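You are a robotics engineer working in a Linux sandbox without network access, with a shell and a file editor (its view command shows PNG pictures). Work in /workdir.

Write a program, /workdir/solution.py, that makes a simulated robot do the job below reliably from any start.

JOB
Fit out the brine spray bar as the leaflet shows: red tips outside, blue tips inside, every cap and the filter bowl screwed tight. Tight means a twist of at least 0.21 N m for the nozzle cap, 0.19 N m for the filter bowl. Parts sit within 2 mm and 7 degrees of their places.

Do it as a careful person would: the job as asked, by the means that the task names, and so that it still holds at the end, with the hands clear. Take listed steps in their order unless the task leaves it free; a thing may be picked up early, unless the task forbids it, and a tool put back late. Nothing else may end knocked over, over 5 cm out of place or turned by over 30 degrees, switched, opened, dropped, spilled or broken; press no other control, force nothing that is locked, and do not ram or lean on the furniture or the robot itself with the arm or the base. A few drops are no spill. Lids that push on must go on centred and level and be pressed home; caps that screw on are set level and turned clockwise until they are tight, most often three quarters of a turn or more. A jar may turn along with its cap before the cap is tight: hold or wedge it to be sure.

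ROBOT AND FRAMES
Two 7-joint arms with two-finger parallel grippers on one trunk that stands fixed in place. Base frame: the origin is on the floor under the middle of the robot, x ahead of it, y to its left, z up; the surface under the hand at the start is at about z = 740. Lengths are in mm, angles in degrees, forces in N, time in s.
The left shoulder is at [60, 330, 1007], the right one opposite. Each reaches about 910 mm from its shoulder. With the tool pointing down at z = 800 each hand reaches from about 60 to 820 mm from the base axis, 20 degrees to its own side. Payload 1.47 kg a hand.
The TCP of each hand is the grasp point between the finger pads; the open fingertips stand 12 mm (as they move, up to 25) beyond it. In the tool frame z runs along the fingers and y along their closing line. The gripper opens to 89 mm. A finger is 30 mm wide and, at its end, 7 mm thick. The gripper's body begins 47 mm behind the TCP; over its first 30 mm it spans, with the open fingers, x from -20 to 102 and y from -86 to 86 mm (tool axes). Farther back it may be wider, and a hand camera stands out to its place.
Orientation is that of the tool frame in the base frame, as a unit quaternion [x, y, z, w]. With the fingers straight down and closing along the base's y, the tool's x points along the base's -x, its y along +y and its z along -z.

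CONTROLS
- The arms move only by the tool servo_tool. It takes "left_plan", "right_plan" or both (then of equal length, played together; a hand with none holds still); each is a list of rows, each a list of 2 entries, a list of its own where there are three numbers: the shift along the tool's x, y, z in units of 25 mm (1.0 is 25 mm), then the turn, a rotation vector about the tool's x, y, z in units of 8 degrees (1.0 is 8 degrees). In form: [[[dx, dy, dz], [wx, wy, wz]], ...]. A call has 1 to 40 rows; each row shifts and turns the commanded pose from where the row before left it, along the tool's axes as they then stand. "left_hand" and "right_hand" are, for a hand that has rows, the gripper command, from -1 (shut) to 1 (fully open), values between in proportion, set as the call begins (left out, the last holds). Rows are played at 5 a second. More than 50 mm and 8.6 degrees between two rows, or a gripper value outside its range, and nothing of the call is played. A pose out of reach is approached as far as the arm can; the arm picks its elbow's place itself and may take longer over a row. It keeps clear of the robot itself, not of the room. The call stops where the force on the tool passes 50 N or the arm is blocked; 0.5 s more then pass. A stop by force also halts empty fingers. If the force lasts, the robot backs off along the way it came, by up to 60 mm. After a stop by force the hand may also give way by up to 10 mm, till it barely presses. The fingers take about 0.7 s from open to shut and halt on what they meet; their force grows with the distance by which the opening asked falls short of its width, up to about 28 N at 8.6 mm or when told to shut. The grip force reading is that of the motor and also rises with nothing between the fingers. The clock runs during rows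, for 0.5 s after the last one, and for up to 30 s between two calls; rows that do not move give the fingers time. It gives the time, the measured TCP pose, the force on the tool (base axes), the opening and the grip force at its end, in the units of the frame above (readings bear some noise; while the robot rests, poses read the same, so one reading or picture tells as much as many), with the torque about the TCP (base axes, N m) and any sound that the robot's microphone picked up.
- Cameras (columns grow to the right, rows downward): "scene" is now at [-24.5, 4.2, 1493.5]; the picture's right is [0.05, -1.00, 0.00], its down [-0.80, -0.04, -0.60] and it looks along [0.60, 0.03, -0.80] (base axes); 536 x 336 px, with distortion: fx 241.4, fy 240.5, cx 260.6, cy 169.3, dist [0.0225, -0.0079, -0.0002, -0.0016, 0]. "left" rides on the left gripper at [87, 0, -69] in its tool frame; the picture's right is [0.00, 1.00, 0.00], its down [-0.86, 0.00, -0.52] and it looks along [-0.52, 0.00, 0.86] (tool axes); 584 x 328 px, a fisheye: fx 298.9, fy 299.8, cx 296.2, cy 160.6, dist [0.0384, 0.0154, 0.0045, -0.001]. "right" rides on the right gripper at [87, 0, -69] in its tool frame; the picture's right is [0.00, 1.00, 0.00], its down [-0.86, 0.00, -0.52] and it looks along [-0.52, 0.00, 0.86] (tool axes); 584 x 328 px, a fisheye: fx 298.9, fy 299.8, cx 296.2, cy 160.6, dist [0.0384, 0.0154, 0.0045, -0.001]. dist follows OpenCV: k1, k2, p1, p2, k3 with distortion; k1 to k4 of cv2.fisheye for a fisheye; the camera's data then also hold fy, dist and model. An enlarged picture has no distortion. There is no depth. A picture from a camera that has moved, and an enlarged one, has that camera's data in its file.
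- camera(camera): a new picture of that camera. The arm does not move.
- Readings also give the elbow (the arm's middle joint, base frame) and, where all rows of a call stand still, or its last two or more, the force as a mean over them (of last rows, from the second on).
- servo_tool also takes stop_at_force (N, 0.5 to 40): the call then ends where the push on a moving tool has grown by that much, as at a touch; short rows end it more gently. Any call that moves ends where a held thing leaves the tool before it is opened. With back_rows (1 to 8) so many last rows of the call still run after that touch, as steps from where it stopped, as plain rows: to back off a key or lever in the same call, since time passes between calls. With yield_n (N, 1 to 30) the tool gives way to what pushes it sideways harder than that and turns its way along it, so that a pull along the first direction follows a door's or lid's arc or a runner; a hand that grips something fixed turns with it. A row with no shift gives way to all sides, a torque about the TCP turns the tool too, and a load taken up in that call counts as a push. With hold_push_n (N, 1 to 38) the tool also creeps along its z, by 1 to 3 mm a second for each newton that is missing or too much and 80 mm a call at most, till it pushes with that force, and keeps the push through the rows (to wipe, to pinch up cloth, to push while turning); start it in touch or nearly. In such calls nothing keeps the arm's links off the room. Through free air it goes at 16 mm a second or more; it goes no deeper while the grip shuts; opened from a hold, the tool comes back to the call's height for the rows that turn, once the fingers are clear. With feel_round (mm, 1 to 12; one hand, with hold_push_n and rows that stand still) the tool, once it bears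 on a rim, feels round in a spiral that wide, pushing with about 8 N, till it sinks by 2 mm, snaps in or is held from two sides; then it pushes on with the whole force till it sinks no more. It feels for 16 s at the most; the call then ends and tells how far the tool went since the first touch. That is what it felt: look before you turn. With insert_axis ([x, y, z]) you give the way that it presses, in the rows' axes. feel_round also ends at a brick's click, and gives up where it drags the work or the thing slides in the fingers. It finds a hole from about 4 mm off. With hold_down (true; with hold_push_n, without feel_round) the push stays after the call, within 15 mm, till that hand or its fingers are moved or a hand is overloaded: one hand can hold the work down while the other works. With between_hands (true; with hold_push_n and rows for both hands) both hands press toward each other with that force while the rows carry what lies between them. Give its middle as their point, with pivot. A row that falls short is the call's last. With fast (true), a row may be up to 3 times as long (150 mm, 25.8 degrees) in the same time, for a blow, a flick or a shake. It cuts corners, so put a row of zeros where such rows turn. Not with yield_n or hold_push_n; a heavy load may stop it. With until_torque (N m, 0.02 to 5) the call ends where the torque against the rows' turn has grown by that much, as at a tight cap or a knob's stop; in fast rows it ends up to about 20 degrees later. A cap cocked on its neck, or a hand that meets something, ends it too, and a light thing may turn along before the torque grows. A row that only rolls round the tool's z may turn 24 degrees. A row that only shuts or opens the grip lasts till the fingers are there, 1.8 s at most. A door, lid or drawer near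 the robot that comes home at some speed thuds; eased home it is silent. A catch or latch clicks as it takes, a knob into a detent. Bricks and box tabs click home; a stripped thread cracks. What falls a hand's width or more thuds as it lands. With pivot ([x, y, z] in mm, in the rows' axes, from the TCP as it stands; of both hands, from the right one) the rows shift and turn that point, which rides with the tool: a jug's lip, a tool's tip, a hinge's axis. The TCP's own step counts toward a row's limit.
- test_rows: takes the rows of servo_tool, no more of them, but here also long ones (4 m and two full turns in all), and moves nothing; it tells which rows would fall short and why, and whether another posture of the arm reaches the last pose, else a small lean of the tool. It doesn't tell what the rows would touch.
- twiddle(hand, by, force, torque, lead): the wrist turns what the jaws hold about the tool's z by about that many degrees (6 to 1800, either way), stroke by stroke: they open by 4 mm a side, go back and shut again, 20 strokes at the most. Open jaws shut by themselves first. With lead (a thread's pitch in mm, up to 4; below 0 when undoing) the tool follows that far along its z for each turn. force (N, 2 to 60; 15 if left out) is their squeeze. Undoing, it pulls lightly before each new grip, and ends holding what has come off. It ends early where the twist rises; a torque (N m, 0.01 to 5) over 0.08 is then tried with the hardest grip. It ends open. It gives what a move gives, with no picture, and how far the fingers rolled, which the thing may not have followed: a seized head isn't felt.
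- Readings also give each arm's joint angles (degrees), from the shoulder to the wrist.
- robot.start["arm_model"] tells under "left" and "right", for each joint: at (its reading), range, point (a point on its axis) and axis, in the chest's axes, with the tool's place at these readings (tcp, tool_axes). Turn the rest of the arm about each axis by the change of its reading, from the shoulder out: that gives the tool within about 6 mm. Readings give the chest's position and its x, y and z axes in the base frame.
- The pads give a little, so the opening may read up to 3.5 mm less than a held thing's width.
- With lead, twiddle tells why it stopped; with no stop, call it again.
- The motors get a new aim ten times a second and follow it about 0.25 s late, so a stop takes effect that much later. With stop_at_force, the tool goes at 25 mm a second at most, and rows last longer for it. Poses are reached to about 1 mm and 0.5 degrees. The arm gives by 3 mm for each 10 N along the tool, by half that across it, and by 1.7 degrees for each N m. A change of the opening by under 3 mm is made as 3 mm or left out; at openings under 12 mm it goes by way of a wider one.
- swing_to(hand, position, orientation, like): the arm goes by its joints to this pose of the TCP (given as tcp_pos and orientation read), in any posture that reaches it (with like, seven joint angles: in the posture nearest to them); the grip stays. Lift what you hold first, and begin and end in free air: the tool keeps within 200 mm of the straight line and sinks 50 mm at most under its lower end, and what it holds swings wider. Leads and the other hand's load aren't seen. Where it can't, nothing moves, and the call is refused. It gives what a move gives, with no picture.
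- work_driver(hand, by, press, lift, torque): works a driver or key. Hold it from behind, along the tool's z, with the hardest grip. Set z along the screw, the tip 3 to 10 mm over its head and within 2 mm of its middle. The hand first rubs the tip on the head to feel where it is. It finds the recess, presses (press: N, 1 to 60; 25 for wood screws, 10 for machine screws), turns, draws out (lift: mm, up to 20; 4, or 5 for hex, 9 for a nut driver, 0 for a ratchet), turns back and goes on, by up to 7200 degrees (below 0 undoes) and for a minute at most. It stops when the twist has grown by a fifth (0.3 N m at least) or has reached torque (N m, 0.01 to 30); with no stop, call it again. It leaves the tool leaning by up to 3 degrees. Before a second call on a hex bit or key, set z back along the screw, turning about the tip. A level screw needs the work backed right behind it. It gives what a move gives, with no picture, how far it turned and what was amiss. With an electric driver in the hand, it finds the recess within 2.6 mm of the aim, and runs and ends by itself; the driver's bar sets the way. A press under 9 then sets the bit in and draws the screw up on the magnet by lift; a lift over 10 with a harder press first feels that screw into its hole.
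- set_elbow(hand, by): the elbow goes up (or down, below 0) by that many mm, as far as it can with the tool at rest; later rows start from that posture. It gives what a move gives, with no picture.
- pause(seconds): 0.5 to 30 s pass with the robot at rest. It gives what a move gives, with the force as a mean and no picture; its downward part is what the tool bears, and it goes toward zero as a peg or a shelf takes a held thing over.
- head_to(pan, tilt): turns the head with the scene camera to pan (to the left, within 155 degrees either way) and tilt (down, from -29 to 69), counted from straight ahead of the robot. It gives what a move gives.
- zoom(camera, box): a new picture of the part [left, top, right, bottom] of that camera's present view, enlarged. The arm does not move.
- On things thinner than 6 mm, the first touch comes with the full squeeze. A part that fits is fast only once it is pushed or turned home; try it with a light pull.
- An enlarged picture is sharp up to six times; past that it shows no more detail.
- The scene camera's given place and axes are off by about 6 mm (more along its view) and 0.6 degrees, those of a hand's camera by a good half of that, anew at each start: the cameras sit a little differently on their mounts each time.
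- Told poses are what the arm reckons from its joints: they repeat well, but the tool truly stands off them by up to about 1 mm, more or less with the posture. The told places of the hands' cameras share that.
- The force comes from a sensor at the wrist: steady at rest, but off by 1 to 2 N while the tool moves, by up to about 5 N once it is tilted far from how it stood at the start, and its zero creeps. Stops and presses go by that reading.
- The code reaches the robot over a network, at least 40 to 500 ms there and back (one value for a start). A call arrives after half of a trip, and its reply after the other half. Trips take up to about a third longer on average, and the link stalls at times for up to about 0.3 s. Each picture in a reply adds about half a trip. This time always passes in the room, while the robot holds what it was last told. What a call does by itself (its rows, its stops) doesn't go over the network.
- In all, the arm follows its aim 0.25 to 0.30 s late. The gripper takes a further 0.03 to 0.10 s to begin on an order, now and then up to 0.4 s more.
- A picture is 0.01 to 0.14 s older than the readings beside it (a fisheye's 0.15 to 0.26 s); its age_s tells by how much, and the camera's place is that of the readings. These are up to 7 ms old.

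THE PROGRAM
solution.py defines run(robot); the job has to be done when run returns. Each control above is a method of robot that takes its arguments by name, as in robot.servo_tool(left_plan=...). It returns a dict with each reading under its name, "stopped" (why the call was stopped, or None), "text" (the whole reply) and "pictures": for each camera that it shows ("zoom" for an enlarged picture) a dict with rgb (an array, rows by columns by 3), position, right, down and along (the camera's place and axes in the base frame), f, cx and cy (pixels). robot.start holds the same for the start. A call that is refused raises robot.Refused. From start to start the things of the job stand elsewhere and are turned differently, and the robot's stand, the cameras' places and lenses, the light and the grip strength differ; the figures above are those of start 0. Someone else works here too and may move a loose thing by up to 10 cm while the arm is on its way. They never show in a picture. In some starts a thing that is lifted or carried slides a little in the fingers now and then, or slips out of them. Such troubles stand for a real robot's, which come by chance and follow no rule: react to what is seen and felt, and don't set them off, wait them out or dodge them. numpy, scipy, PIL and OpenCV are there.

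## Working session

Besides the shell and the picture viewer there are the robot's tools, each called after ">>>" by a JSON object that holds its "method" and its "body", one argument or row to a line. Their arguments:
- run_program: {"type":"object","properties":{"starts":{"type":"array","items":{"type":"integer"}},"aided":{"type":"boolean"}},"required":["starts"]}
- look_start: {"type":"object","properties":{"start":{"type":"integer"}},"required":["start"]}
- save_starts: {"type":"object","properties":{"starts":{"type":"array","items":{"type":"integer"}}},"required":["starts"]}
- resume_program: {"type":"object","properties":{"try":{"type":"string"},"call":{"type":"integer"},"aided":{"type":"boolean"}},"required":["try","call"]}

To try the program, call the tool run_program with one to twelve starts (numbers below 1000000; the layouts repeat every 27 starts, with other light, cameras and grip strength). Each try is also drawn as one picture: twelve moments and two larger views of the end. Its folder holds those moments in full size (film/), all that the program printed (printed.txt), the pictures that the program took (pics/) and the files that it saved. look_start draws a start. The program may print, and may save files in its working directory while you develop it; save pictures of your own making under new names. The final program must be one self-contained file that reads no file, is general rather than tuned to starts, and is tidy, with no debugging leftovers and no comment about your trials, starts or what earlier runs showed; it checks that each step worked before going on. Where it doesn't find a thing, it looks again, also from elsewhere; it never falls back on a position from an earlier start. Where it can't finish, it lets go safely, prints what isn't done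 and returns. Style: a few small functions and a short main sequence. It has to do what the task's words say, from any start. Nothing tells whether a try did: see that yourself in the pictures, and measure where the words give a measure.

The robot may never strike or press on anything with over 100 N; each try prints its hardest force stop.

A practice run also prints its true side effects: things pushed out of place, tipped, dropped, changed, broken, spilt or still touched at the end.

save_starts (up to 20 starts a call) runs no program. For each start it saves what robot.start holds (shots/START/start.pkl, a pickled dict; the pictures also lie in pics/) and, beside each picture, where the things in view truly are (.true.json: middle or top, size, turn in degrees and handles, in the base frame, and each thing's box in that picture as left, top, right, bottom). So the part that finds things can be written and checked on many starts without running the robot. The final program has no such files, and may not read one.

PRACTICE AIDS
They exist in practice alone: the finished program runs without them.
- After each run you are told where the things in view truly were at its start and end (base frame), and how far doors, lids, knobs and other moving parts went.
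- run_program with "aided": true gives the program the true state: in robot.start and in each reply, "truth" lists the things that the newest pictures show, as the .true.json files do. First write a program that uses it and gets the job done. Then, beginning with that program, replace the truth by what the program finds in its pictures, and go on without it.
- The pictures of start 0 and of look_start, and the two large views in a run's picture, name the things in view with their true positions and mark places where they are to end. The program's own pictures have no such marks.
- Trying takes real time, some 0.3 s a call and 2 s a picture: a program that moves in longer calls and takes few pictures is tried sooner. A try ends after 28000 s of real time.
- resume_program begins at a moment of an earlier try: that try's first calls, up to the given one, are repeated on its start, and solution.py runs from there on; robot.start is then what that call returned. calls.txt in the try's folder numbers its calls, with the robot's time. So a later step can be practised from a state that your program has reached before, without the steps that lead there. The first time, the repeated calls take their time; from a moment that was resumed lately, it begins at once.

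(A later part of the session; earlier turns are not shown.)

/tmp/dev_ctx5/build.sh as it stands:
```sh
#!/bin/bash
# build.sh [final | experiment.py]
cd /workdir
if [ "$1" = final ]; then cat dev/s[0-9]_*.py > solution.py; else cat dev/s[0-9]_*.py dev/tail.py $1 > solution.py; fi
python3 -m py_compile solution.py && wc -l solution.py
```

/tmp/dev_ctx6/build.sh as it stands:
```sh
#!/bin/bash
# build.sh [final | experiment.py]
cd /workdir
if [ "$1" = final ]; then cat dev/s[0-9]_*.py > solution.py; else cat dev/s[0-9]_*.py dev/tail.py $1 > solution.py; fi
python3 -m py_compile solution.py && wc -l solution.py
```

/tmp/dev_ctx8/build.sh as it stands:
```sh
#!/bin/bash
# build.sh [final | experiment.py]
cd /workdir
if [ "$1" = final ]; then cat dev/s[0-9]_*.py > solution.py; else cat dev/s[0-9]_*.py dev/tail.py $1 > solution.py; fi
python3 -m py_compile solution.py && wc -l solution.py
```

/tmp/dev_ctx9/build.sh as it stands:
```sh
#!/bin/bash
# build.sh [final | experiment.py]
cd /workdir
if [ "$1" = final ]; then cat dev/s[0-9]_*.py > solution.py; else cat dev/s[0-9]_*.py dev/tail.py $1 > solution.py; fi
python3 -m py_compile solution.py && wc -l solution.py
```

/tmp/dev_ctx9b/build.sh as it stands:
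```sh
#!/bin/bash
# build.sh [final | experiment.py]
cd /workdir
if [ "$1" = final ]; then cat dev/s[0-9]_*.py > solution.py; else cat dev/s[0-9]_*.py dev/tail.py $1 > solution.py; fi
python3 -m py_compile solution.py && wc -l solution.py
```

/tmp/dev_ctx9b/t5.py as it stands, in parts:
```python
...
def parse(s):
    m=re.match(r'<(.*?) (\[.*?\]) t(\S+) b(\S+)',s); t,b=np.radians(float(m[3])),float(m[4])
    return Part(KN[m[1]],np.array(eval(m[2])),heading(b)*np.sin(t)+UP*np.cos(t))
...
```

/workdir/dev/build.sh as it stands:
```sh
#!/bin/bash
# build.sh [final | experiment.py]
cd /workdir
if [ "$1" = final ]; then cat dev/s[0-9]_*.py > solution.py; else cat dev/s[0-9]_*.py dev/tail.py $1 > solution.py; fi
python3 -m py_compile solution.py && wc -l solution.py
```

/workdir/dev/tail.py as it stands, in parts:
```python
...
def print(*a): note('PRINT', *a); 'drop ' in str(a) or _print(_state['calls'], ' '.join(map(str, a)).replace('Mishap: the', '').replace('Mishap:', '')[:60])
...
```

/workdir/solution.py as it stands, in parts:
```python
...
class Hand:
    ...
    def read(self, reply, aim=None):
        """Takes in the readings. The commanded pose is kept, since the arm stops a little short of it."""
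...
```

```bash
cd /workdir && sed -n 800,1170p solution.py
```

```text
def gaps(columns, points):
    """The distance of each point from each column."""
    x, y, yaw, length, width, radius, top = columns.T
    dx, dy, (cos, sin, _) = points[:, :1] - x, points[:, 1:2] - y, heading(yaw).T
    level = np.hypot(np.maximum(abs(dx * cos + dy * sin) - length, 0), np.maximum(abs(dy * cos - dx * sin) - width, 0))
    return np.hypot(np.maximum(level - radius, 0), np.maximum(points[:, 2:] - top, 0))


def clearance(columns, points, enough=12.0):
    """The least distance of points from columns, as far as it is below enough."""
    middle = raised(points.mean(0), TABLE)
    nearby = columns[gaps(columns, middle[None])[0] < apart(points, middle).max() + enough]
    points = points[points[:, 2] < nearby[:, 6].max(initial=0) + enough]
    return gaps(nearby, points).min(initial=enough)


class Bench:
    """The hands, and what is known of the things on the table."""

    def __init__(self, robot):
        self.robot, self.ahead = robot, robot.start['head pan, tilt'][0]
        self.hands = [Hand(robot, 'left'), Hand(robot, 'right')]
        self.bar = self.block = self.leaflet = None
        self.loose, self.views, self.misses, self.surveys = [], [], [], 0
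        self.done, self.tries = set(), Counter()

    @property
    def fitted(self):
        return [standing(kind, self.bar.world([place, 0, kind.home]))
                for verb, kind, place in self.done if verb == 'fit']

    def fixtures(self):
        return [thing for thing in (self.bar, self.block, self.leaflet) if thing]

    def columns(self, without=None):
        return columns_of(thing for thing in self.fixtures() + self.fitted + self.loose if thing is not without)

    def solids(self):
        held = [hand.carried(hand.pose) for hand in self.hands if hand.held]
        return ([box for thing in self.fixtures() for box in thing.world(corners(thing.boxes))]
                + [part.hull() for part in self.fitted + held])

    def seat(self, hand, place):
        """The point on the table under a place on the bar, as this hand reckons it."""
        nearest = min(hand.seats, key=lambda x: abs(x - place), default=None)
        if nearest is None:
            return self.bar.world([place, 0, 0])
        return hand.seats[nearest] + heading(self.bar.yaw) * (place - nearest)

    def fitter(self, place):
        """The hand that works best at a place on the bar."""
        seat = self.bar.world([place, 0, 0])
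        return min(self.hands, key=lambda hand: (hand.strain_over(seat) + 2 * hand.parked + 9 * (not hand.seats),
                                                 apart(seat, hand.shoulder)))

    def bad_luck(self, pose):
        """A cost for coming near a pose in which the fingers have missed a part."""
        return 15 * sum(np.linalg.norm(pose - miss) < 25 for miss in self.misses)

    def notice(self, view):
        """Brings the list of loose parts up to date with a view."""
        solids = self.solids()
        blind = view.cover([*solids, *view.hidden])
        bare = np.minimum(view.evidence('table'), -view.evidence('dim'))   # Mesh has the table's hue, but is darker.
        self.loose = [part for part in self.loose if not (
            shown(view, part, blind) > 0.6 and bare[(paint(view, part) > 0) & ~blind].mean() > 0.3)]
        for part in detect(view, solids):
            same = [old for old in self.loose if gaps(columns_of([old]), raised(part.middle, TABLE)[None]).min() < 4]
            near = any(apart(part.middle, hand.shoulder) < 900 for hand in self.hands)
            if near and shown(view, part, blind) > (0.8 if same else 0.3):
                self.loose = [old for old in self.loose if old not in same] + [part]

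    def way(self, hand, start, end):
        """Up, across and down: the lowest way between two poses that is clear of things and within reach."""
        points, columns = hand_points(round(hand.width)), self.columns()
        points = np.vstack([points, hand.held.hull()]) if hand.held else points
        far = np.linalg.norm((end - start)[[0, 1, 3]]) > 30

        def at(pose, height):
            return shifted(pose, UP * (TABLE + height - pose[2] - (points @ tool_axes(pose)[2]).min()))

        def above(pose, height):
            over_bar = pose[2] > at(pose, 46)[2]
            return max(pose, at(pose, max(height, 115 * over_bar)), key=lambda pose: pose[2])

        def room(pose, enough=10):
            return clearance(columns, points @ tool_axes(pose).T + pose[:3], enough)

        def across(height, detour):
            # The wrist may flip over if the hand goes far with a steep lean.
            level = [np.append(pose[:5], 10) if far and pose[5] > 40 else pose for pose in (start, end)]
            level = [hand.within_reach(above(pose, height)) for pose in level]
            inward = [shifted(pose, -detour * heading(self.leaflet.yaw + 90)) for pose in level if detour]
            return [above(start, height), level[0], *inward, level[1], above(end, height)]

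        def skim():
            """Just over whatever is underneath, so that a part that slips out does not fall far."""
            route = hand.route([at(pose, 40) for pose in across(40, 0)], 15)
            heights = [next((h for h in range(40, 150, 5) if room(at(pose, h), 16) > 15), 150) for pose in route]
            heights = maximum_filter1d(heights, 3)
            return [above(start, heights[0]), *map(at, route, heights), above(end, heights[-1])]

        def faults(poses):
            route = hand.route(poses, 20, 10)
            stretch, roll = np.transpose([hand.stretch(pose) for pose in route])
            excess = max(stretch.max() - REACH - 8, 130 - stretch.min(), roll.max() - 161, 0)
            return 100 / (min(map(room, route)) + 0.01) - 10 + excess

        ways = [across(*choice) for choice in product((115, 150), (0, 80, 160)) if self.leaflet] + [across(285, 0)]
        if hand.held and self.leaflet:
            ways.insert(0, skim() if far else across(40, 0))
        return next((way for way in ways if faults(way) < 0), None) or min(ways, key=faults)

    def make_way(self, hand):
        for other in self.hands:
            if other is not hand and not other.parked:
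                self.park(other)

    def travel(self, hand, pose):
        """Takes a hand to high over a pose, with the other one out of its way."""
        self.make_way(hand)
        first, *others = self.way(hand, hand.aim, pose)
        if first[2] > hand.aim[2] + 1:
            hand.go(first)
        hand.go(*others)
        hand.raise_elbow()

    def park(self, hand):
        """Takes a hand to its rest, high up at its own side."""
        yaw = hand.azimuth(hand.rest) + np.clip(hand.aim[3] - hand.azimuth(hand.aim), 60, 300)
        first, *others = self.way(hand, hand.aim, np.append(hand.rest, [yaw, 0, 0]))
        hand.move(first)
        hand.go(*others)
        if max(abs(hand.joints[2]), abs(hand.joints[4])) > 35:
            hand.unfold()
        hand.parked = True

    def free_spots(self):
        """Points on the table with room all round, the roomiest first."""
        spots = self.bar.world([(x, y, 0) for x in range(-200, 521, 20) for y in range(-240, 101, 20)])
        around = spots[:, None] + 55 * heading(np.arange(0, 360, 45))
        table = np.max([sample(view.evidence('table'), view.project(around)) for view in self.views], 0)
        columns = self.columns()
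        room = (gaps(columns, spots) - 0.3 * (columns[:, 6] - TABLE).clip(0, 100)).min(1) * (table.min(1) > 0)
        return [(spots[i], room[i]) for i in np.argsort(-room) if room[i] > 22]


# ---------------------------------------------------------------- choosing a grasp

@dataclass
class Grasp:
    """How a hand takes a part. It is blind where something hides the part from the hand's camera."""
    hand: Hand
    part: Part
    pose: np.ndarray
    widths: tuple   # open and shut
    held: Part      # the part in the tool's axes
    blind: bool = False


@dataclass(eq=False)
class Goal:
    """Where a hand takes a part: to a place on the bar, or else to a spot on the table, at a tilt."""
    spot: np.ndarray
    place: int = None
    tilt: float = 0.0


def cheapest_first(options, judge, limit=np.inf):
    """Options are pairs of a cost and a choice; judge gives a further cost and a result. Yields by the sum."""
    heap, options = [], sorted((option for option in options if option[0] < limit), key=lambda option: option[0])
    for number, (cost, choice) in enumerate(options + [(np.inf, None)]):
        while heap and heap[0][0] <= cost:
            total, _, result = heapq.heappop(heap)
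            yield total, result
        if cost < np.inf:
            further, result = judge(choice)
            if cost + further < limit:
                heapq.heappush(heap, (cost + further, number, result))


def crowding(columns, pose, widths):
    """Zero for a hand with room, growing as it nears things, and infinite where it would touch them or the table."""
    points = np.vstack([hand_points(width) for width in widths]) @ tool_axes(pose).T + pose[:3]
    if points[:, 2].min() < TABLE + 0.9:
        return np.inf
    room = clearance(columns, points)
    return 14 / room - 14 / 12 if room > 0.4 else np.inf


def grasp_at(hand, part, yaw, slant, hold, offset, gap):
    """The grasp with a height of the part at an offset from the pads' middle, and a gap on either side."""
    kind, pose = part.kind, np.array([0, 0, 0, yaw, *slant], float)
    axes = tool_axes(pose)
    x, skew, z = abs(part.axis @ axes)
    extent = skew * kind.length + np.hypot(x, z) * 2 * kind.radius
    widths = round(min(extent + 2 * gap, OPEN)), round(kind.thinnest if skew > 0.3 else kind.width(hold[0]))
    pose[:3] = part.at(hold[0]) - axes @ [offset, 0, fingertip(widths[1]) - hold[1]]
    return Grasp(hand, part, pose, widths, part.moved(axes.T, -pose[:3] @ axes))


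def grasp_options(hand, part, along):
    """Ways to take a part, as a cost, a yaw, and the other arguments of grasp_at. A slant is a roll and a lean."""
    kind, yaws = part.kind, hand.yaws(part.middle, along)
    if part.tilt < 30:
        ways = product([0], yaws, product([0], (0, 12, -12, 22, -22, 30, -30, 45, 60)), enumerate(kind.holds))
    elif part.tilt > 150:
        slants = product([0], (0, 20, -20, 30, -30, 40, -36, 50))
        ways = product([0], yaws[::2], slants, enumerate([(1, max(6, kind.length / 5))]))
    else:
        yaws = yaws[0] + np.sort((bearing(part.axis) + np.arange(0, 360, 22.5) - yaws[0]) % 360)
        square, round_middle = abs(heading(yaws + 90) @ part.axis) < 0.1, (kind.length / 2, kind.lying[0] / 2 + 1)
        slants = product((0, 18, -18, 30, -30), (0, 20, -20, 52, 56, 60, 64, -30, -35, -40))
        ways = chain(product([0], yaws[square], slants, enumerate(kind.side_holds)),
                     product([15], yaws[~square], product([0], (0, 15, -15)), enumerate([round_middle])))
    offsets = 0, 6, -6, 9, -9, 12, -12, 13.5, -13.5
    for (cost, yaw, slant, (rank, hold)), offset, gap in product(ways, offsets, (6, 2.5)):
        cost += abs(slant[0]) / 4 + abs(slant[1]) / 12 * (part.tilt < 30) + abs(offset / 7) ** 3 + 2 * rank
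        cost += 1.5 * (gap < 6) + abs(yaw - hand.aim[3]) / 300 + 0.5 * hand.parked
        yield cost, (hand, yaw, (slant, hold, offset, gap))


def goal_options(bench, hand, part, place):
    """Where a hand may take a part, each with its cost: its place, or a spot from which it is easier to fit."""
    seat, fitter = bench.seat(hand, place or 0), bench.fitter(place or 0)
    if place is not None and (hand.seats or hand is fitter):
        yield 2 - 2 * bench.tries['fit', part.kind, place], Goal(seat, place)
    spots = [(hand.strain_over(spot) + fitter.strain_over(spot) + 150 / room + apart(spot, seat) / 400, tuple(spot))
             for spot, room in bench.free_spots()]
    for rank, (_, spot) in enumerate(sorted(spots)[:9:4]):
        for tilt in {0, part.kind.rights, 90 * (part.tilt > 30)}:
            yield 8 + tilt / 4.5 + rank, Goal(np.array(spot), None, tilt)


def righting(held):
    """The lean of the hand at which a held part is upright."""
    return np.degrees(np.arctan2(held.axis[0], -held.axis[2]))


def slant_for(held, goal):
    """The roll and lean of the hand that give a held part a goal's tilt; None if there are none."""
    if goal.tilt == 90:
        slopes = {lean: abs(held.moved(spun([0, lean + 180, 0]), 0).tilt - 90) for lean in range(-40, 61, 4)}
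        return min(((0, lean) for lean in slopes if slopes[lean] < held.kind.topples), key=np.linalg.norm, default=None)
    roll = np.degrees(np.arcsin(held.axis[1].clip(-1, 1)))
    lean = righting(held) - np.clip(righting(held), -goal.tilt, goal.tilt)
    return (roll, lean) if abs(roll) < 12 and abs(lean) < (66 if goal.place is None else 38) else None


def setting(hand, held, widths, goal, columns):
    """The cost of the best pose that has a held part at a goal, and that pose."""
    def judge(pose):
        cost = crowding(columns, pose, widths)
        if lying and cost < np.inf:   # It has to lie so that it can be taken from its top end.
            there = held.moved(tool_axes(pose), pose[:3])
            after = np.array([*there.middle[:2] + 25 * there.axis[:2], TABLE + 32, bearing(there.axis), 0, 62])
            cost += hand.strain(after) + hand.strain(shifted(after, 110 * UP)) + crowding(columns, after, (50,))
        return cost, pose

    slant = slant_for(held, goal)
    if slant is None:
        return np.inf, None
    axes = tool_axes(np.array([0, 0, 0, 0, *slant]))
    part, fingers = held.moved(axes, 0), (hand_points(widths[1]) @ axes[2]).min() - 1.5
    foot, lying = part.hull()[:, 2].min(), goal.tilt == 90
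    on_table = raised(part.middle, np.clip(fingers, foot - 8 * lying, foot))
    base = on_table if goal.place is None else part.at(-part.kind.seat)
    poses = [np.array([*goal.spot - spun(yaw * UP) @ base, yaw, *slant]) for yaw in hand.yaws(goal.spot, 0)[::2]]
    options = [(hand.strain(shifted(pose, 35 * UP)) + abs(pose[3] - hand.aim[3]) / 300, pose) for pose in poses]
    return next(cheapest_first(options, judge), (np.inf, None))


def choose_grasp(bench, part, place):
    """The best grasp and goal for getting a part to its place, or onto a free spot; None if there is none."""
    columns, settings, refusals = bench.columns(without=part), {}, Counter()

    @lru_cache(maxsize=None)
    def taking(hand, yaw, style):
        grasp = grasp_at(hand, part, yaw, *style)
        cost = hand.strain(shifted(grasp.pose, 110 * UP))
        if cost < np.inf:
            sight = np.linspace(part.middle + UP * 5, grasp.pose[:3] + tool_axes(grasp.pose) @ hand.eye, 20)[2:]
            grasp.blind = clearance(columns, sight) < 2
            cost += crowding(columns, grasp.pose, grasp.widths) + 7 * grasp.blind + bench.bad_luck(grasp.pose)
        return cost, grasp

    def judge(choice):
        (hand, yaw, style), goal = choice
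        key = style, goal, 30 < part.tilt < 150 and round(yaw - bearing(part.axis)) % 360
        if refusals[goal] > 5 or settings.get(key, (0,))[0] == np.inf or taking(hand, yaw, style)[0] == np.inf:
            return np.inf, None
        cost, grasp = taking(hand, yaw, style)
        if key not in settings:
            settings[key] = setting(hand, grasp.held, grasp.widths, goal, columns)
        return cost + settings[key][0], (grasp, goal, settings[key][1])

    options = [(cost + further, (way, goal)) for hand in bench.hands if hand.mount.any()
               for (cost, way), (further, goal)
               in product(grasp_options(hand, part, bench.bar.yaw), goal_options(bench, hand, part, place))]
    for _, (grasp, goal, end) in cheapest_first(options, judge, 65):
        hand = grasp.hand
        if refusals[goal] <= 5:
            bench.make_way(hand)
            there, onward = bench.way(hand, hand.aim, grasp.pose), bench.way(hand, grasp.pose, end)
            if hand.can_follow([*there, grasp.pose, *onward, end]):
                return grasp, goal
            refusals[goal] += 1


def choose_drag(bench, part):
    """A pinch on a side of a part that stands out, and a spot to which it can be drawn; None if there is none."""
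    columns, kind, middle = bench.columns(without=part), part.kind, bench.bar.world([170, -100, 0])
    surface = np.vstack([part.ring(kind.width(height) / 2, height, 16) for height in np.linspace(0, kind.length, 15)])

    def hindrance(shift):
        room = gaps(columns, part.middle + np.outer((0.25, 0.5, 0.75, 1), shift)).min(1)
        return (25 / (room + 1)).sum() + apart(part.middle + shift, middle) / 100

    @lru_cache(maxsize=None)
    def pinch(hand, yaw, side, depth):
        x, y, _ = (surface @ spun(yaw * UP)).T
        edge = (side * x).max() - depth * kind.radius
        between = y[side * x > edge - 2]
        point = spun(yaw * UP) @ [side * (edge + 15), (between.max() + between.min()) / 2, TABLE + 27]
        pose, widths = np.append(point, [yaw, 0, 0]), (round(np.ptp(between)) + 5, 12)
        cost = hand.strain(shifted(pose, 110 * UP)) + bench.bad_luck(pose) + crowding(columns, pose, widths)
        return cost + (8 + 12 / depth) * abs(heading(yaw + 90) @ part.axis), Grasp(hand, part, pose, widths, None)

    def judge(choice):
        (cost, grasp), shift = pinch(*choice[:4]), choice[4]
        for share in (0.15, 0.4, 0.7, 1):
            cost += crowding(columns, shifted(grasp.pose, share * shift), grasp.widths) / 3 if cost < np.inf else 0
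        return cost, (grasp, Goal(part.middle + shift))

    ways = sorted((hindrance(45 * heading(angle)), angle) for angle in range(0, 360, 20))[:7]
    options = [(cost - ways[0][0] + 5 / depth + 100 / length, (hand, yaw, side, depth, length * heading(angle)))
               for hand in bench.hands if hand.mount.any() for (cost, angle), length, yaw, side, depth
               in product(ways, (45, 20), hand.yaws(part.middle, bench.bar.yaw), (1, -1), (0.45, 0.7, 1.1, 1.8))]
    for _, (grasp, goal) in cheapest_first(options, judge, 100):
        return grasp, goal

# ---------------------------------------------------------------- finding things

def survey(bench, middle, yaw, number):
    """Wide views from four stations along a line; each number gives other viewpoints."""
    views = []
    for along in (-340, -115, 115, 340):
        point = middle + heading(yaw) * along * (1, 0.8, 1.2)[number % 3]
        hand = min(bench.hands, key=lambda hand: apart(hand.shoulder, point))
        azimuth = hand.azimuth(point)
        station = raised(hand.shoulder + heading(azimuth) * np.clip(apart(hand.shoulder, point), 300, 610), HIGH)
        bench.travel(hand, np.append(station, [azimuth + 180 + hand.sign * (90, 0, 140, -90)[number % 4], 0, 0]))
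        hand.grip(0)
        views.append(hand.look())
    return views


def find_bar(bench):
    """Surveys one stretch of the table after another until the bar shows."""
    views = []
    for number, (distance, aside) in enumerate(((560, 0), (560, 25), (560, -25), (400, 0), (700, 0))):
        middle = raised(distance * heading(bench.ahead + aside), TABLE)
        views += survey(bench, middle, bench.ahead + aside - 90, number + 2)
        bench.bar = place_fixture(views, BAR, BAR_MARKS, middle, 600, np.arange(0, 360, 3))
        if bench.bar:
            return
    raise Trouble('the spray bar was not found')


def take_stock(bench, look=True):
    """Finds the leaflet, the block and the loose parts."""
```

```bash
cd /workdir && sed -n 1170,1550p solution.py
```

```text
    """Finds the leaflet, the block and the loose parts."""
    middle = bench.bar.world([150, 0, 0])
    if look:
        bench.views = bench.views[-4:] + survey(bench, middle, bench.bar.yaw, bench.surveys)
        bench.surveys += 1
    views, across = bench.views[-4:], bearing(middle) - 90 + np.arange(-60, 61, 3)
    bench.leaflet = place_fixture(views, LEAFLET, LEAFLET_MARKS, middle, 450, across) or bench.leaflet
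    bench.block = place_fixture(views, BLOCK, BLOCK_MARKS, middle, 450, np.arange(0, 180, 3)) or bench.block
    for view in views:
        bench.notice(view)


def search(bench, kind, place):
    """Goes over the table closely, outward from a place on the bar, until a part of a kind shows."""
    points = bench.bar.world(list(product(range(-200, 551, 150), (55, -70, -200), [0])))
    for point in sorted(points, key=lambda point: apart(point, bench.bar.world([place or 0, -70, 0]))):
        if any(part.kind is kind for part in bench.loose):
            return
        hand = min(bench.hands, key=lambda hand: apart(hand.shoulder, point))
        wanted = bench.bar.yaw + 180 * bench.surveys
        yaw = min(hand.yaws(point, wanted), key=lambda yaw: abs(wrapped(yaw - wanted)))
        bench.travel(hand, np.append(point + 150 * UP, [yaw, 0, 0]))
        bench.notice(hand.look(point, 115))


def sight_landmarks(bench, hand, marks):
    """Views landmarks from all sides and two heights."""
    sightings, count = [], max(3, 7 // len(marks))
    hand.grip(45)
    for number, mark in enumerate(marks):
        top, yaws = mark.at(mark.kind.length), hand.azimuth(mark.middle) + np.linspace(55, 305, count)
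        for yaw in sorted(yaws, key=lambda yaw: abs(yaw - hand.aim[3])):
            aside, height = ((0, 36), (40, 80), (0, 36), (0, 36), (-40, 80))[len(sightings) % 5]
            pose = hand.within_reach(np.append(top + UP * height + heading(yaw + 90) * aside, [yaw, 0, 0]), 6)
            if hand.strain(pose) + crowding(bench.columns(), pose, (45,)) < 8:
                bench.travel(hand, pose)
                hand.feel(pose)
                sightings.append((hand.look(top, 32), number, mark))
    return sightings


def calibrate(bench, hand):
    """Finds how a hand's camera sits, and where the nozzles in its reach are. Failing those, it looks at a part."""
    def in_reach(point):
        return apart(point, hand.shoulder) < 728

    places = [x for x in NOZZLES if in_reach(bench.bar.world([x, 0, 0]))]
    parts = sorted((p for p in bench.loose if p.tilt < 1 and p.kind.rights and in_reach(p.middle)),
                   key=lambda part: apart(part.middle, hand.shoulder))
    marks = [Part(BORE, bench.bar.world([x, 0, RIM]), UP) for x in places] or parts[:1]
    hand.mount[:], hand.seats = 0, {}
    if marks:
        found = adjust(hand.mount, sight_landmarks(bench, hand, marks))
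        hand.seats = {x: raised(found[number], TABLE) for number, x in enumerate(places) if number in found}


def get_ready(bench):
    """Finds everything on the table, and measures the cameras and the bar."""
    find_bar(bench)
    for _ in range(3):
        take_stock(bench)
        if bench.leaflet and bench.block:
            break
    for hand in bench.hands[::-1]:
        calibrate(bench, hand)
    seats = [seat for hand in bench.hands for seat in hand.seats.items()]
    if len(dict(seats)) < 3:
        raise Trouble('the nozzles were not found')
    direction, origin = np.polyfit(*zip(*seats), 1)
    bench.bar, bench.loose = Fixture(BAR, origin, bearing(direction)), []
    take_stock(bench, look=False)


def look_at(bench, hand, pose, part):
    """Looks at a part again from over a pose."""
    bench.travel(hand, hand.within_reach(np.append(pose[:4], [0, np.clip(pose[5], -15, 25)])))
    bench.notice(hand.look(part.middle, 115))
    near = [other for other in bench.loose
            if other.kind is part.kind and apart(other.middle, part.middle) < 15 + part.kind.radius]
    if not near:
        raise Trouble(f'the {part.kind.name} is no longer where it was')
    return min(near, key=lambda other: apart(other.middle, part.middle))


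# ---------------------------------------------------------------- handling parts

def lift(hand):
    """Draws the held part straight up. What is caught is let go."""
    if hand.feel(shifted(hand.aim, 30 * UP), force=15):
        name = hand.held.kind.name
        let_go(hand, hand.width + 10)
        raise Trouble(f'the {name} is caught')


def let_go(hand, width):
    hand.held = None
    hand.grip(width)
    hand.move(shifted(hand.aim, 25 * UP), step=10)


def reach_for(bench, grasp):
    """Brings the open fingers down round a part, to just over the pose of a grasp."""
    hand, along_fingers = grasp.hand, spun(grasp.pose[4] * heading(grasp.pose[3])) @ UP
    hand.grip(grasp.widths[0])
    bench.travel(hand, grasp.pose)
    bench.loose.remove(grasp.part)
    bench.misses.append(grasp.pose)
    if any(hand.feel(shifted(grasp.pose, height * along_fingers)) for height in (40, 4)):
        raise Trouble(f'the fingers met something on the way to the {grasp.part.kind.name}')


def take(bench, grasp):
    """Picks up a part, checking just before the fingers shut that it is between them."""
    hand, kind = grasp.hand, grasp.part.kind
    reach_for(bench, grasp)
    view = hand.look(grasp.part.middle, 15 + kind.length * 0.6)
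    part = refine(view, grasp.part, (2, 2, 0.1), (0.2, 0.2, 5), spans=(4, 2, 1, 0.5))
    if part.score < 0.6 and likeness(view, part, view.evidence(kind.colour)) < 0.2:
        if not grasp.blind:
            raise Trouble(f'the {kind.name} is not between the fingers')
        part = grasp.part
    by_size = refine(view, part, (1, 1, 1), (0.1, 0.1, 0.1), spans=(0.8, 0.5))
    if by_size.score > 0.85 and part.tilt < 1 and kind is not BOWL:
        hand.mount[:3] += (part.middle - by_size.middle) @ view.frame()[1]
    hand.settle(shifted(grasp.pose, part.middle - grasp.part.middle))
    hand.grip(0)
    if not grasp.widths[1] - 3.5 < hand.width < grasp.widths[0] - 2:
        let_go(hand, grasp.widths[0])
        raise Trouble(f'the fingers did not shut on the {kind.name}')
    hand.hold(part)
    if abs(hand.held.axis[1]) < 0.5:
        hand.held.middle[1], hand.held.axis = 0, unit(hand.held.axis * [1, 0, 1])
    columns, hull = bench.columns(), hand.carried(hand.pose).hull()
    escapes = [distance * direction for distance in (0, 3, 6, 10) for direction in heading(np.arange(0, 360, 30))]
    escape = max(escapes, key=lambda shift: min(clearance(columns, hull + shift), 2))
    hand.feel(shifted(hand.aim, escape + 2 * UP), 2)
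    lift(hand)
    bench.misses.pop()


def drag(bench, grasp, goal):
    """Pinches a part and draws it over the table into the open."""
    hand, shift = grasp.hand, goal.spot - grasp.part.middle
    reach_for(bench, grasp)
    hand.settle(grasp.pose)
    hand.grip(0)
    hand.feel(shifted(hand.aim, shift + UP), 3, 12)
    let_go(hand, max(grasp.widths[0], hand.width + 8))
    look_at(bench, hand, hand.aim, replace(grasp.part, middle=goal.spot))


def examine_load(hand):
    """Measures how the part sits in the fingers. It may have slid along them or swung between them."""
    def merit(fit):
        change = np.linalg.norm(fit.middle - part.middle) / 25 + 0.1 * (fit.axis @ part.axis < 0.999)
        return fit.score + 2 * likeness(view, fit, view.evidence(fit.kind.colour)) - change

    axes, part = tool_axes(hand.pose), hand.carried(hand.pose)
    view = hand.look(part.middle, 15 + part.kind.length * 0.6)
    found = refine(view, part, (1, 1, 0.05), (1, 0.1, 0.1), axes)
    if found.score < 0.75 or np.linalg.norm(found.middle - part.middle) > 1.2:
        guesses = [replace(part, middle=part.middle - slid * UP) for slid in (0, 4, 8, 12)]
        found = max((refine(view, guess, (1.5, 0.5, 3), (1, sway, 1), axes, (span, 2, 1, 0.5, 0.5))
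                     for guess in guesses for sway, span in ((0.5, 3), (20, 6))), key=merit)
    if found.score > 0.55:
        hand.hold(found)


def hover(bench, hand, widths, goal):
    """Carries the held part to over a goal. Gives the pose that has it there."""
    for last in (False, True):
        cost, pose = setting(hand, hand.held, widths, goal, bench.columns())
        if cost == np.inf:
            raise Trouble(f'there is no room to set the {hand.held.kind.name} down')
        bench.travel(hand, pose)
        if last:
            return pose
        examine_load(hand)


def set_down(bench, hand, widths, goal):
    """Puts the held part on the table."""
    pose = hover(bench, hand, widths, goal)
    bench.notice(hand.look(goal.spot, 115))
    if gaps(bench.columns(), goal.spot[None]).min() < 22:
        raise Trouble(f'something is in the way of the {hand.held.kind.name}')
    if not hand.feel(shifted(pose, 6 * UP)):
        hand.feel(shifted(pose, -4 * UP), 1.5)
    part = hand.carried(hand.pose)
    let_go(hand, widths[0])
    bench.loose.append(part)
    look_at(bench, hand, pose, part)


def put_away(bench, hand):
    """Lowers whatever a hand still holds onto a free spot, as upright as it can."""
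    width, lean, columns = round(hand.width) + 12, np.clip(righting(hand.held), -30, 30), bench.columns()
    poses = [np.array([*spot + 35 * UP, yaw, 0, lean])
             for spot, _ in bench.free_spots()[:60] for yaw in hand.yaws(spot, 0)[::6]]
    pose = min(poses, key=lambda pose: hand.strain(pose) + crowding(columns, pose, (width,)))
    bench.travel(hand, pose)
    hand.feel(shifted(pose, -12 * UP), 2.5)
    let_go(hand, width)


def insert(bench, hand, widths, goal):
    """Puts the held part into its place on the bar, feeling round for it if it catches."""
    kind = hand.held.kind
    for _ in range(3):
        pose = hover(bench, hand, widths, goal)
        depth = kind.mouth - kind.seat
        over, deep_enough = shifted(pose, UP * (depth + 3)), pose[2] + min(depth / 2, 4.5)
        if not (hand.feel(shifted(over, 4 * UP)) or hand.settle(over)):
            if hand.feel(shifted(pose, -2 * UP), 1.5, 6) and (kind is not BOWL or hand.pose[2] > pose[2] + 1.2):
                hand.move(hold_push_n=8, feel_round=3, insert_axis=list(-tool_axes(hand.pose)[2]))
            if hand.pose[2] < deep_enough:
                return let_go(hand, widths[0])
        lift(hand)
    raise Trouble(f'the {kind.name} does not go into its place')


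def inspect(bench, hand, kind, place, *heights):
    """Tells whether a part sits in its place with its foot at one of some heights. One that sits askew is loose."""
    def seen(part):
        alike = likeness(views[-1], part, views[-1].evidence(kind.colour))
        return alike > 0.25 and alike + part.score > 1 and apart(part.middle, seat) < 20

    seat, lowest = bench.seat(hand, place), 0 if kind.pitch else TABLE + kind.mouth - 1
    expected, views = [standing(kind, seat + UP * height) for height in heights], []
    bench.loose = [part for part in bench.loose if not (part.aloft and apart(part.middle, seat) < 20)]
    while len(views) < 2:
        if views or apart(hand.aim[:3], seat) > 40:
            yaws = hand.azimuth(seat) + np.array([90, 210]) + 30 * (bench.surveys % 3)
            yaw = max(yaws, key=lambda yaw: abs(yaw - hand.aim[3]))
            bench.travel(hand, np.append(expected[0].at(kind.length + 35), [yaw, 0, 0]))
        views.append(hand.look(expected[0].middle, 20 + kind.length * 0.6))
        for part in expected:
            found = refine(views[-1], part, (0.4, 0.4, 3), (4, 4, 4), lowest=lowest)
            if seen(found) and found.tilt < 5.5 and -4 < found.middle[2] - part.middle[2] < kind.proud:
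                return True
    found = refine(views[-1], expected[0], (2, 2, 4), (12, 12, 12), spans=(8, 4, 2, 1, 0.5, 0.5), lowest=lowest)
    if seen(found) or seen(found := find_askew(views, expected[0])):
        bench.loose.append(found)
    return False


def screw(bench, kind, place):
    """Turns a cap or the bowl clockwise, stroke by stroke, until it is tight."""
    def grasp(hand, wrist, turned):
        part = standing(kind, bench.seat(hand, place) + UP * max(kind.seat - kind.pitch * turned / 360, kind.home))
        return grasp_at(hand, part, hand.azimuth(part.middle) + wrist, (0, 0), kind.screw_hold, 0, 5)

    def stroke(start, end, turned, turn, limit):
        """Turns the wrist with the fingers shut, until the twist reaches a limit at most. Gives the twist."""
        hand.go(grasp(hand, start, turned).pose)
        zero = hand.twist
        hand.grip(0)
        stopped = hand.move(grasp(hand, end, turned + start - end).pose, turn=turn, rest=0, until_torque=limit)
        twist = limit if stopped else hand.twist - zero
        hand.grip(first.widths[0])
        return twist

    hand = bench.fitter(place)
    first = grasp(hand, 310, 0)
    hand.grip(first.widths[0])
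    bench.travel(hand, first.pose)
    if hand.feel(first.pose):
        raise Trouble(f'the fingers met something on the way to the {kind.name}')
    for turned in range(0, 2600, 260):
        snug = stroke(310, 50, turned, 7.5, 0.17) >= 0.17
        if snug and all(stroke(200, 160, turned + 130, 3, 0.33) > 0.225 for _ in range(2)):
            hand.move(shifted(hand.aim, 32 * UP), step=10)
            if inspect(bench, hand, kind, place, kind.home):
                return True
            break
    raise Trouble(f'the {kind.name} is not screwed home')


# ---------------------------------------------------------------- the job

# The bowl is stood up before the screen is fitted, which would be in the way of that.
STEPS = ([('fit', STRAINER, x) for x in NOZZLES]
         + [('fit', RED_TIP, x) for x in NOZZLES[::3]]
         + [('fit', BLUE_TIP, x) for x in NOZZLES[1:3]]
         + [(verb, CAP, x) for x in NOZZLES for verb in ('fit', 'tighten')]
         + [('stand up', BOWL, None), ('fit', SCREEN, HEAD), ('fit', BOWL, HEAD), ('tighten', BOWL, HEAD)])


def choose_move(bench, parts, place):
    """The grasp and goal for the first of some parts that can be taken.

    Failing that, a neighbour is moved out of the way, or a part is drawn into the open.
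    """
    neighbours = [other for other in bench.loose if any(0 < apart(other.middle, part.middle) < 70 for part in parts)]
    moves = chain((choose_grasp(bench, part, place) for part in parts),
                  (choose_grasp(bench, other, None) for other in neighbours),
                  (choose_drag(bench, part) for part in parts if not part.aloft))
    for move in filter(None, moves):
        return move
    raise Trouble(f'no way was found to take the {parts[0].kind.name}')


def advance(bench, kind, place):
    """Takes a part of a kind one move nearer to its place. Tells whether it is there."""
    search(bench, kind, place)
    parts = sorted((part for part in bench.loose if part.kind is kind),
                   key=lambda part: (not part.aloft, part.score < 0.6, part.middle @ heading(bench.bar.yaw)))
    if not parts:
        raise Trouble(f'no {kind.name} was found')
    if place is None and parts[0].tilt < 1:
        return True
    grasp, goal = choose_move(bench, parts, place)
    if not grasp.part.aloft:
        grasp.hand.grip(grasp.widths[0] + 20)
        part = look_at(bench, grasp.hand, grasp.pose, grasp.part)
        grasp, goal = choose_move(bench, [part], place if part.kind is kind else None)
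    if grasp.held is None:
        return drag(bench, grasp, goal)
    take(bench, grasp)
    if goal.place is None:
        return set_down(bench, grasp.hand, grasp.widths, goal)
    insert(bench, grasp.hand, grasp.widths, goal)
    if not inspect(bench, grasp.hand, kind, place, kind.seat if kind.pitch else kind.home):
        raise Trouble(f'the {kind.name} does not sit in its place')
    return True


def work(bench, step):
    """Makes one move on a step, and ticks the step off if that ends it."""
    verb, kind, place = step
    if (screw if verb == 'tighten' else advance)(bench, kind, place):
        bench.done.add(step)


def withdraw(bench, hand):
    """Empties a hand and takes it clear of the work."""
    if hand.held:
        put_away(bench, hand)
    if not hand.parked:
        bench.park(hand)


def recover(bench):
    """Empties the hands after a mishap, and looks anew at the uncovered parts on the bar and at the table."""
    for hand in sorted(bench.hands, key=lambda hand: hand.parked):
        withdraw(bench, hand)
    covered = {place for verb, _, place in bench.done if verb == 'tighten'}
    for step in [step for step in STEPS[::-1] if step in bench.tries]:
        verb, kind, place = step
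        if verb == 'fit' and place not in covered:
            hand, heights = bench.fitter(place), (kind.seat, kind.home) if kind.pitch else (kind.home,)
            hand.grip(45)
            sits = inspect(bench, hand, kind, place, *heights)
            stack = {earlier for earlier in STEPS[:STEPS.index(step) + 1] if earlier[2] == place}
            bench.done = bench.done | stack if sits else bench.done - {step}
            if sits or any(part.aloft and apart(part.middle, bench.seat(hand, place)) < 20 for part in bench.loose):
                covered.add(place)
    take_stock(bench)


def attempt(times, action, bench, *arguments):
    """Tells whether an action went without mishap, in so many tries at most."""
    for _ in range(times):
        try:
            action(bench, *arguments)
            return True
        except (Trouble, bench.robot.Refused, ValueError, cv2.error) as trouble:
            print(f'Mishap: {trouble}.')
    return False


def run(robot):
    bench = Bench(robot)
    able = attempt(4, get_ready, bench)
    while (due := [step for step in STEPS if step not in bench.done]) and able and bench.tries[due[0]] < 16:
        bench.tries[due[0]] += 1
        able = attempt(1, work, bench, due[0]) or attempt(4, recover, bench)
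    for hand in sorted(bench.hands, key=lambda hand: hand.parked):
        attempt(3, withdraw, bench, hand)
    if due:
        print('Not done:', ', '.join(f'{verb} {kind.name}' for verb, kind, _ in due) + '.')
```

```bash
cd /workdir && for f in dev/s2_*.py dev/s4_*.py; do printf '\n' >> $f; done; dev/build.sh final && grep -n -B3 "^# -----" solution.py | cat -A | cut -c1-90 | head -60; python3 - <<'E'
import ast,re
s=open('/workdir/solution.py').read()
t=ast.parse(s)
names=[n.name for n in ast.walk(t) if isinstance(n,(ast.FunctionDef,ast.ClassDef))]
for n in set(names):
    if len(re.findall(r'\b'+n+r'\b',s))<2: print('unused',n)
for n in t.body:
    if isinstance(n,ast.Assign):
        for x in ast.walk(n.targets[0]):
            if isinstance(x,ast.Name) and len(re.findall(r'\b'+x.id+r'\b',s))<2: print('unused const',x.id)
print('truth' in s, 'open(' in s)
E
cp solution.py dev/final_candidate.py; md5sum solution.py
```

```text
1552 solution.py
22-    """A step did not work out."""$
23-$
24-$
25:# ---------------------------------------------------------------- shapes$
--$
199-    return [upright] + flipped + [Part(kind, raised(place, TABLE + height), axis) for 
200-$
201-$
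202:# ---------------------------------------------------------------- seeing$
--$
595-    return places(best)$
596-$
597-$
598:# ---------------------------------------------------------------- the hands$
--$
792-        return View(dict(picture, position=place), self.mount, self.tints, fingers)$
793-$
794-$
795:# ---------------------------------------------------------------- what is where$
--$
945-        return [(spots[i], room[i]) for i in np.argsort(-room) if room[i] > 22]$
946-$
947-$
948:# ---------------------------------------------------------------- choosing a grasp$
--$
1140-        return grasp, goal$
1141-$
1142-$
1143:# ---------------------------------------------------------------- finding things$
--$
1253-    return min(near, key=lambda other: apart(other.middle, part.middle))$
1254-$
1255-$
1256:# ---------------------------------------------------------------- handling parts$
--$
1447-    raise Trouble(f'the {kind.name} is not screwed home')$
1448-$
1449-$
1450:# ---------------------------------------------------------------- the job$
unused run
False False
16dcdf8cee6220420fef747f7ddbc3b4  solution.py
```

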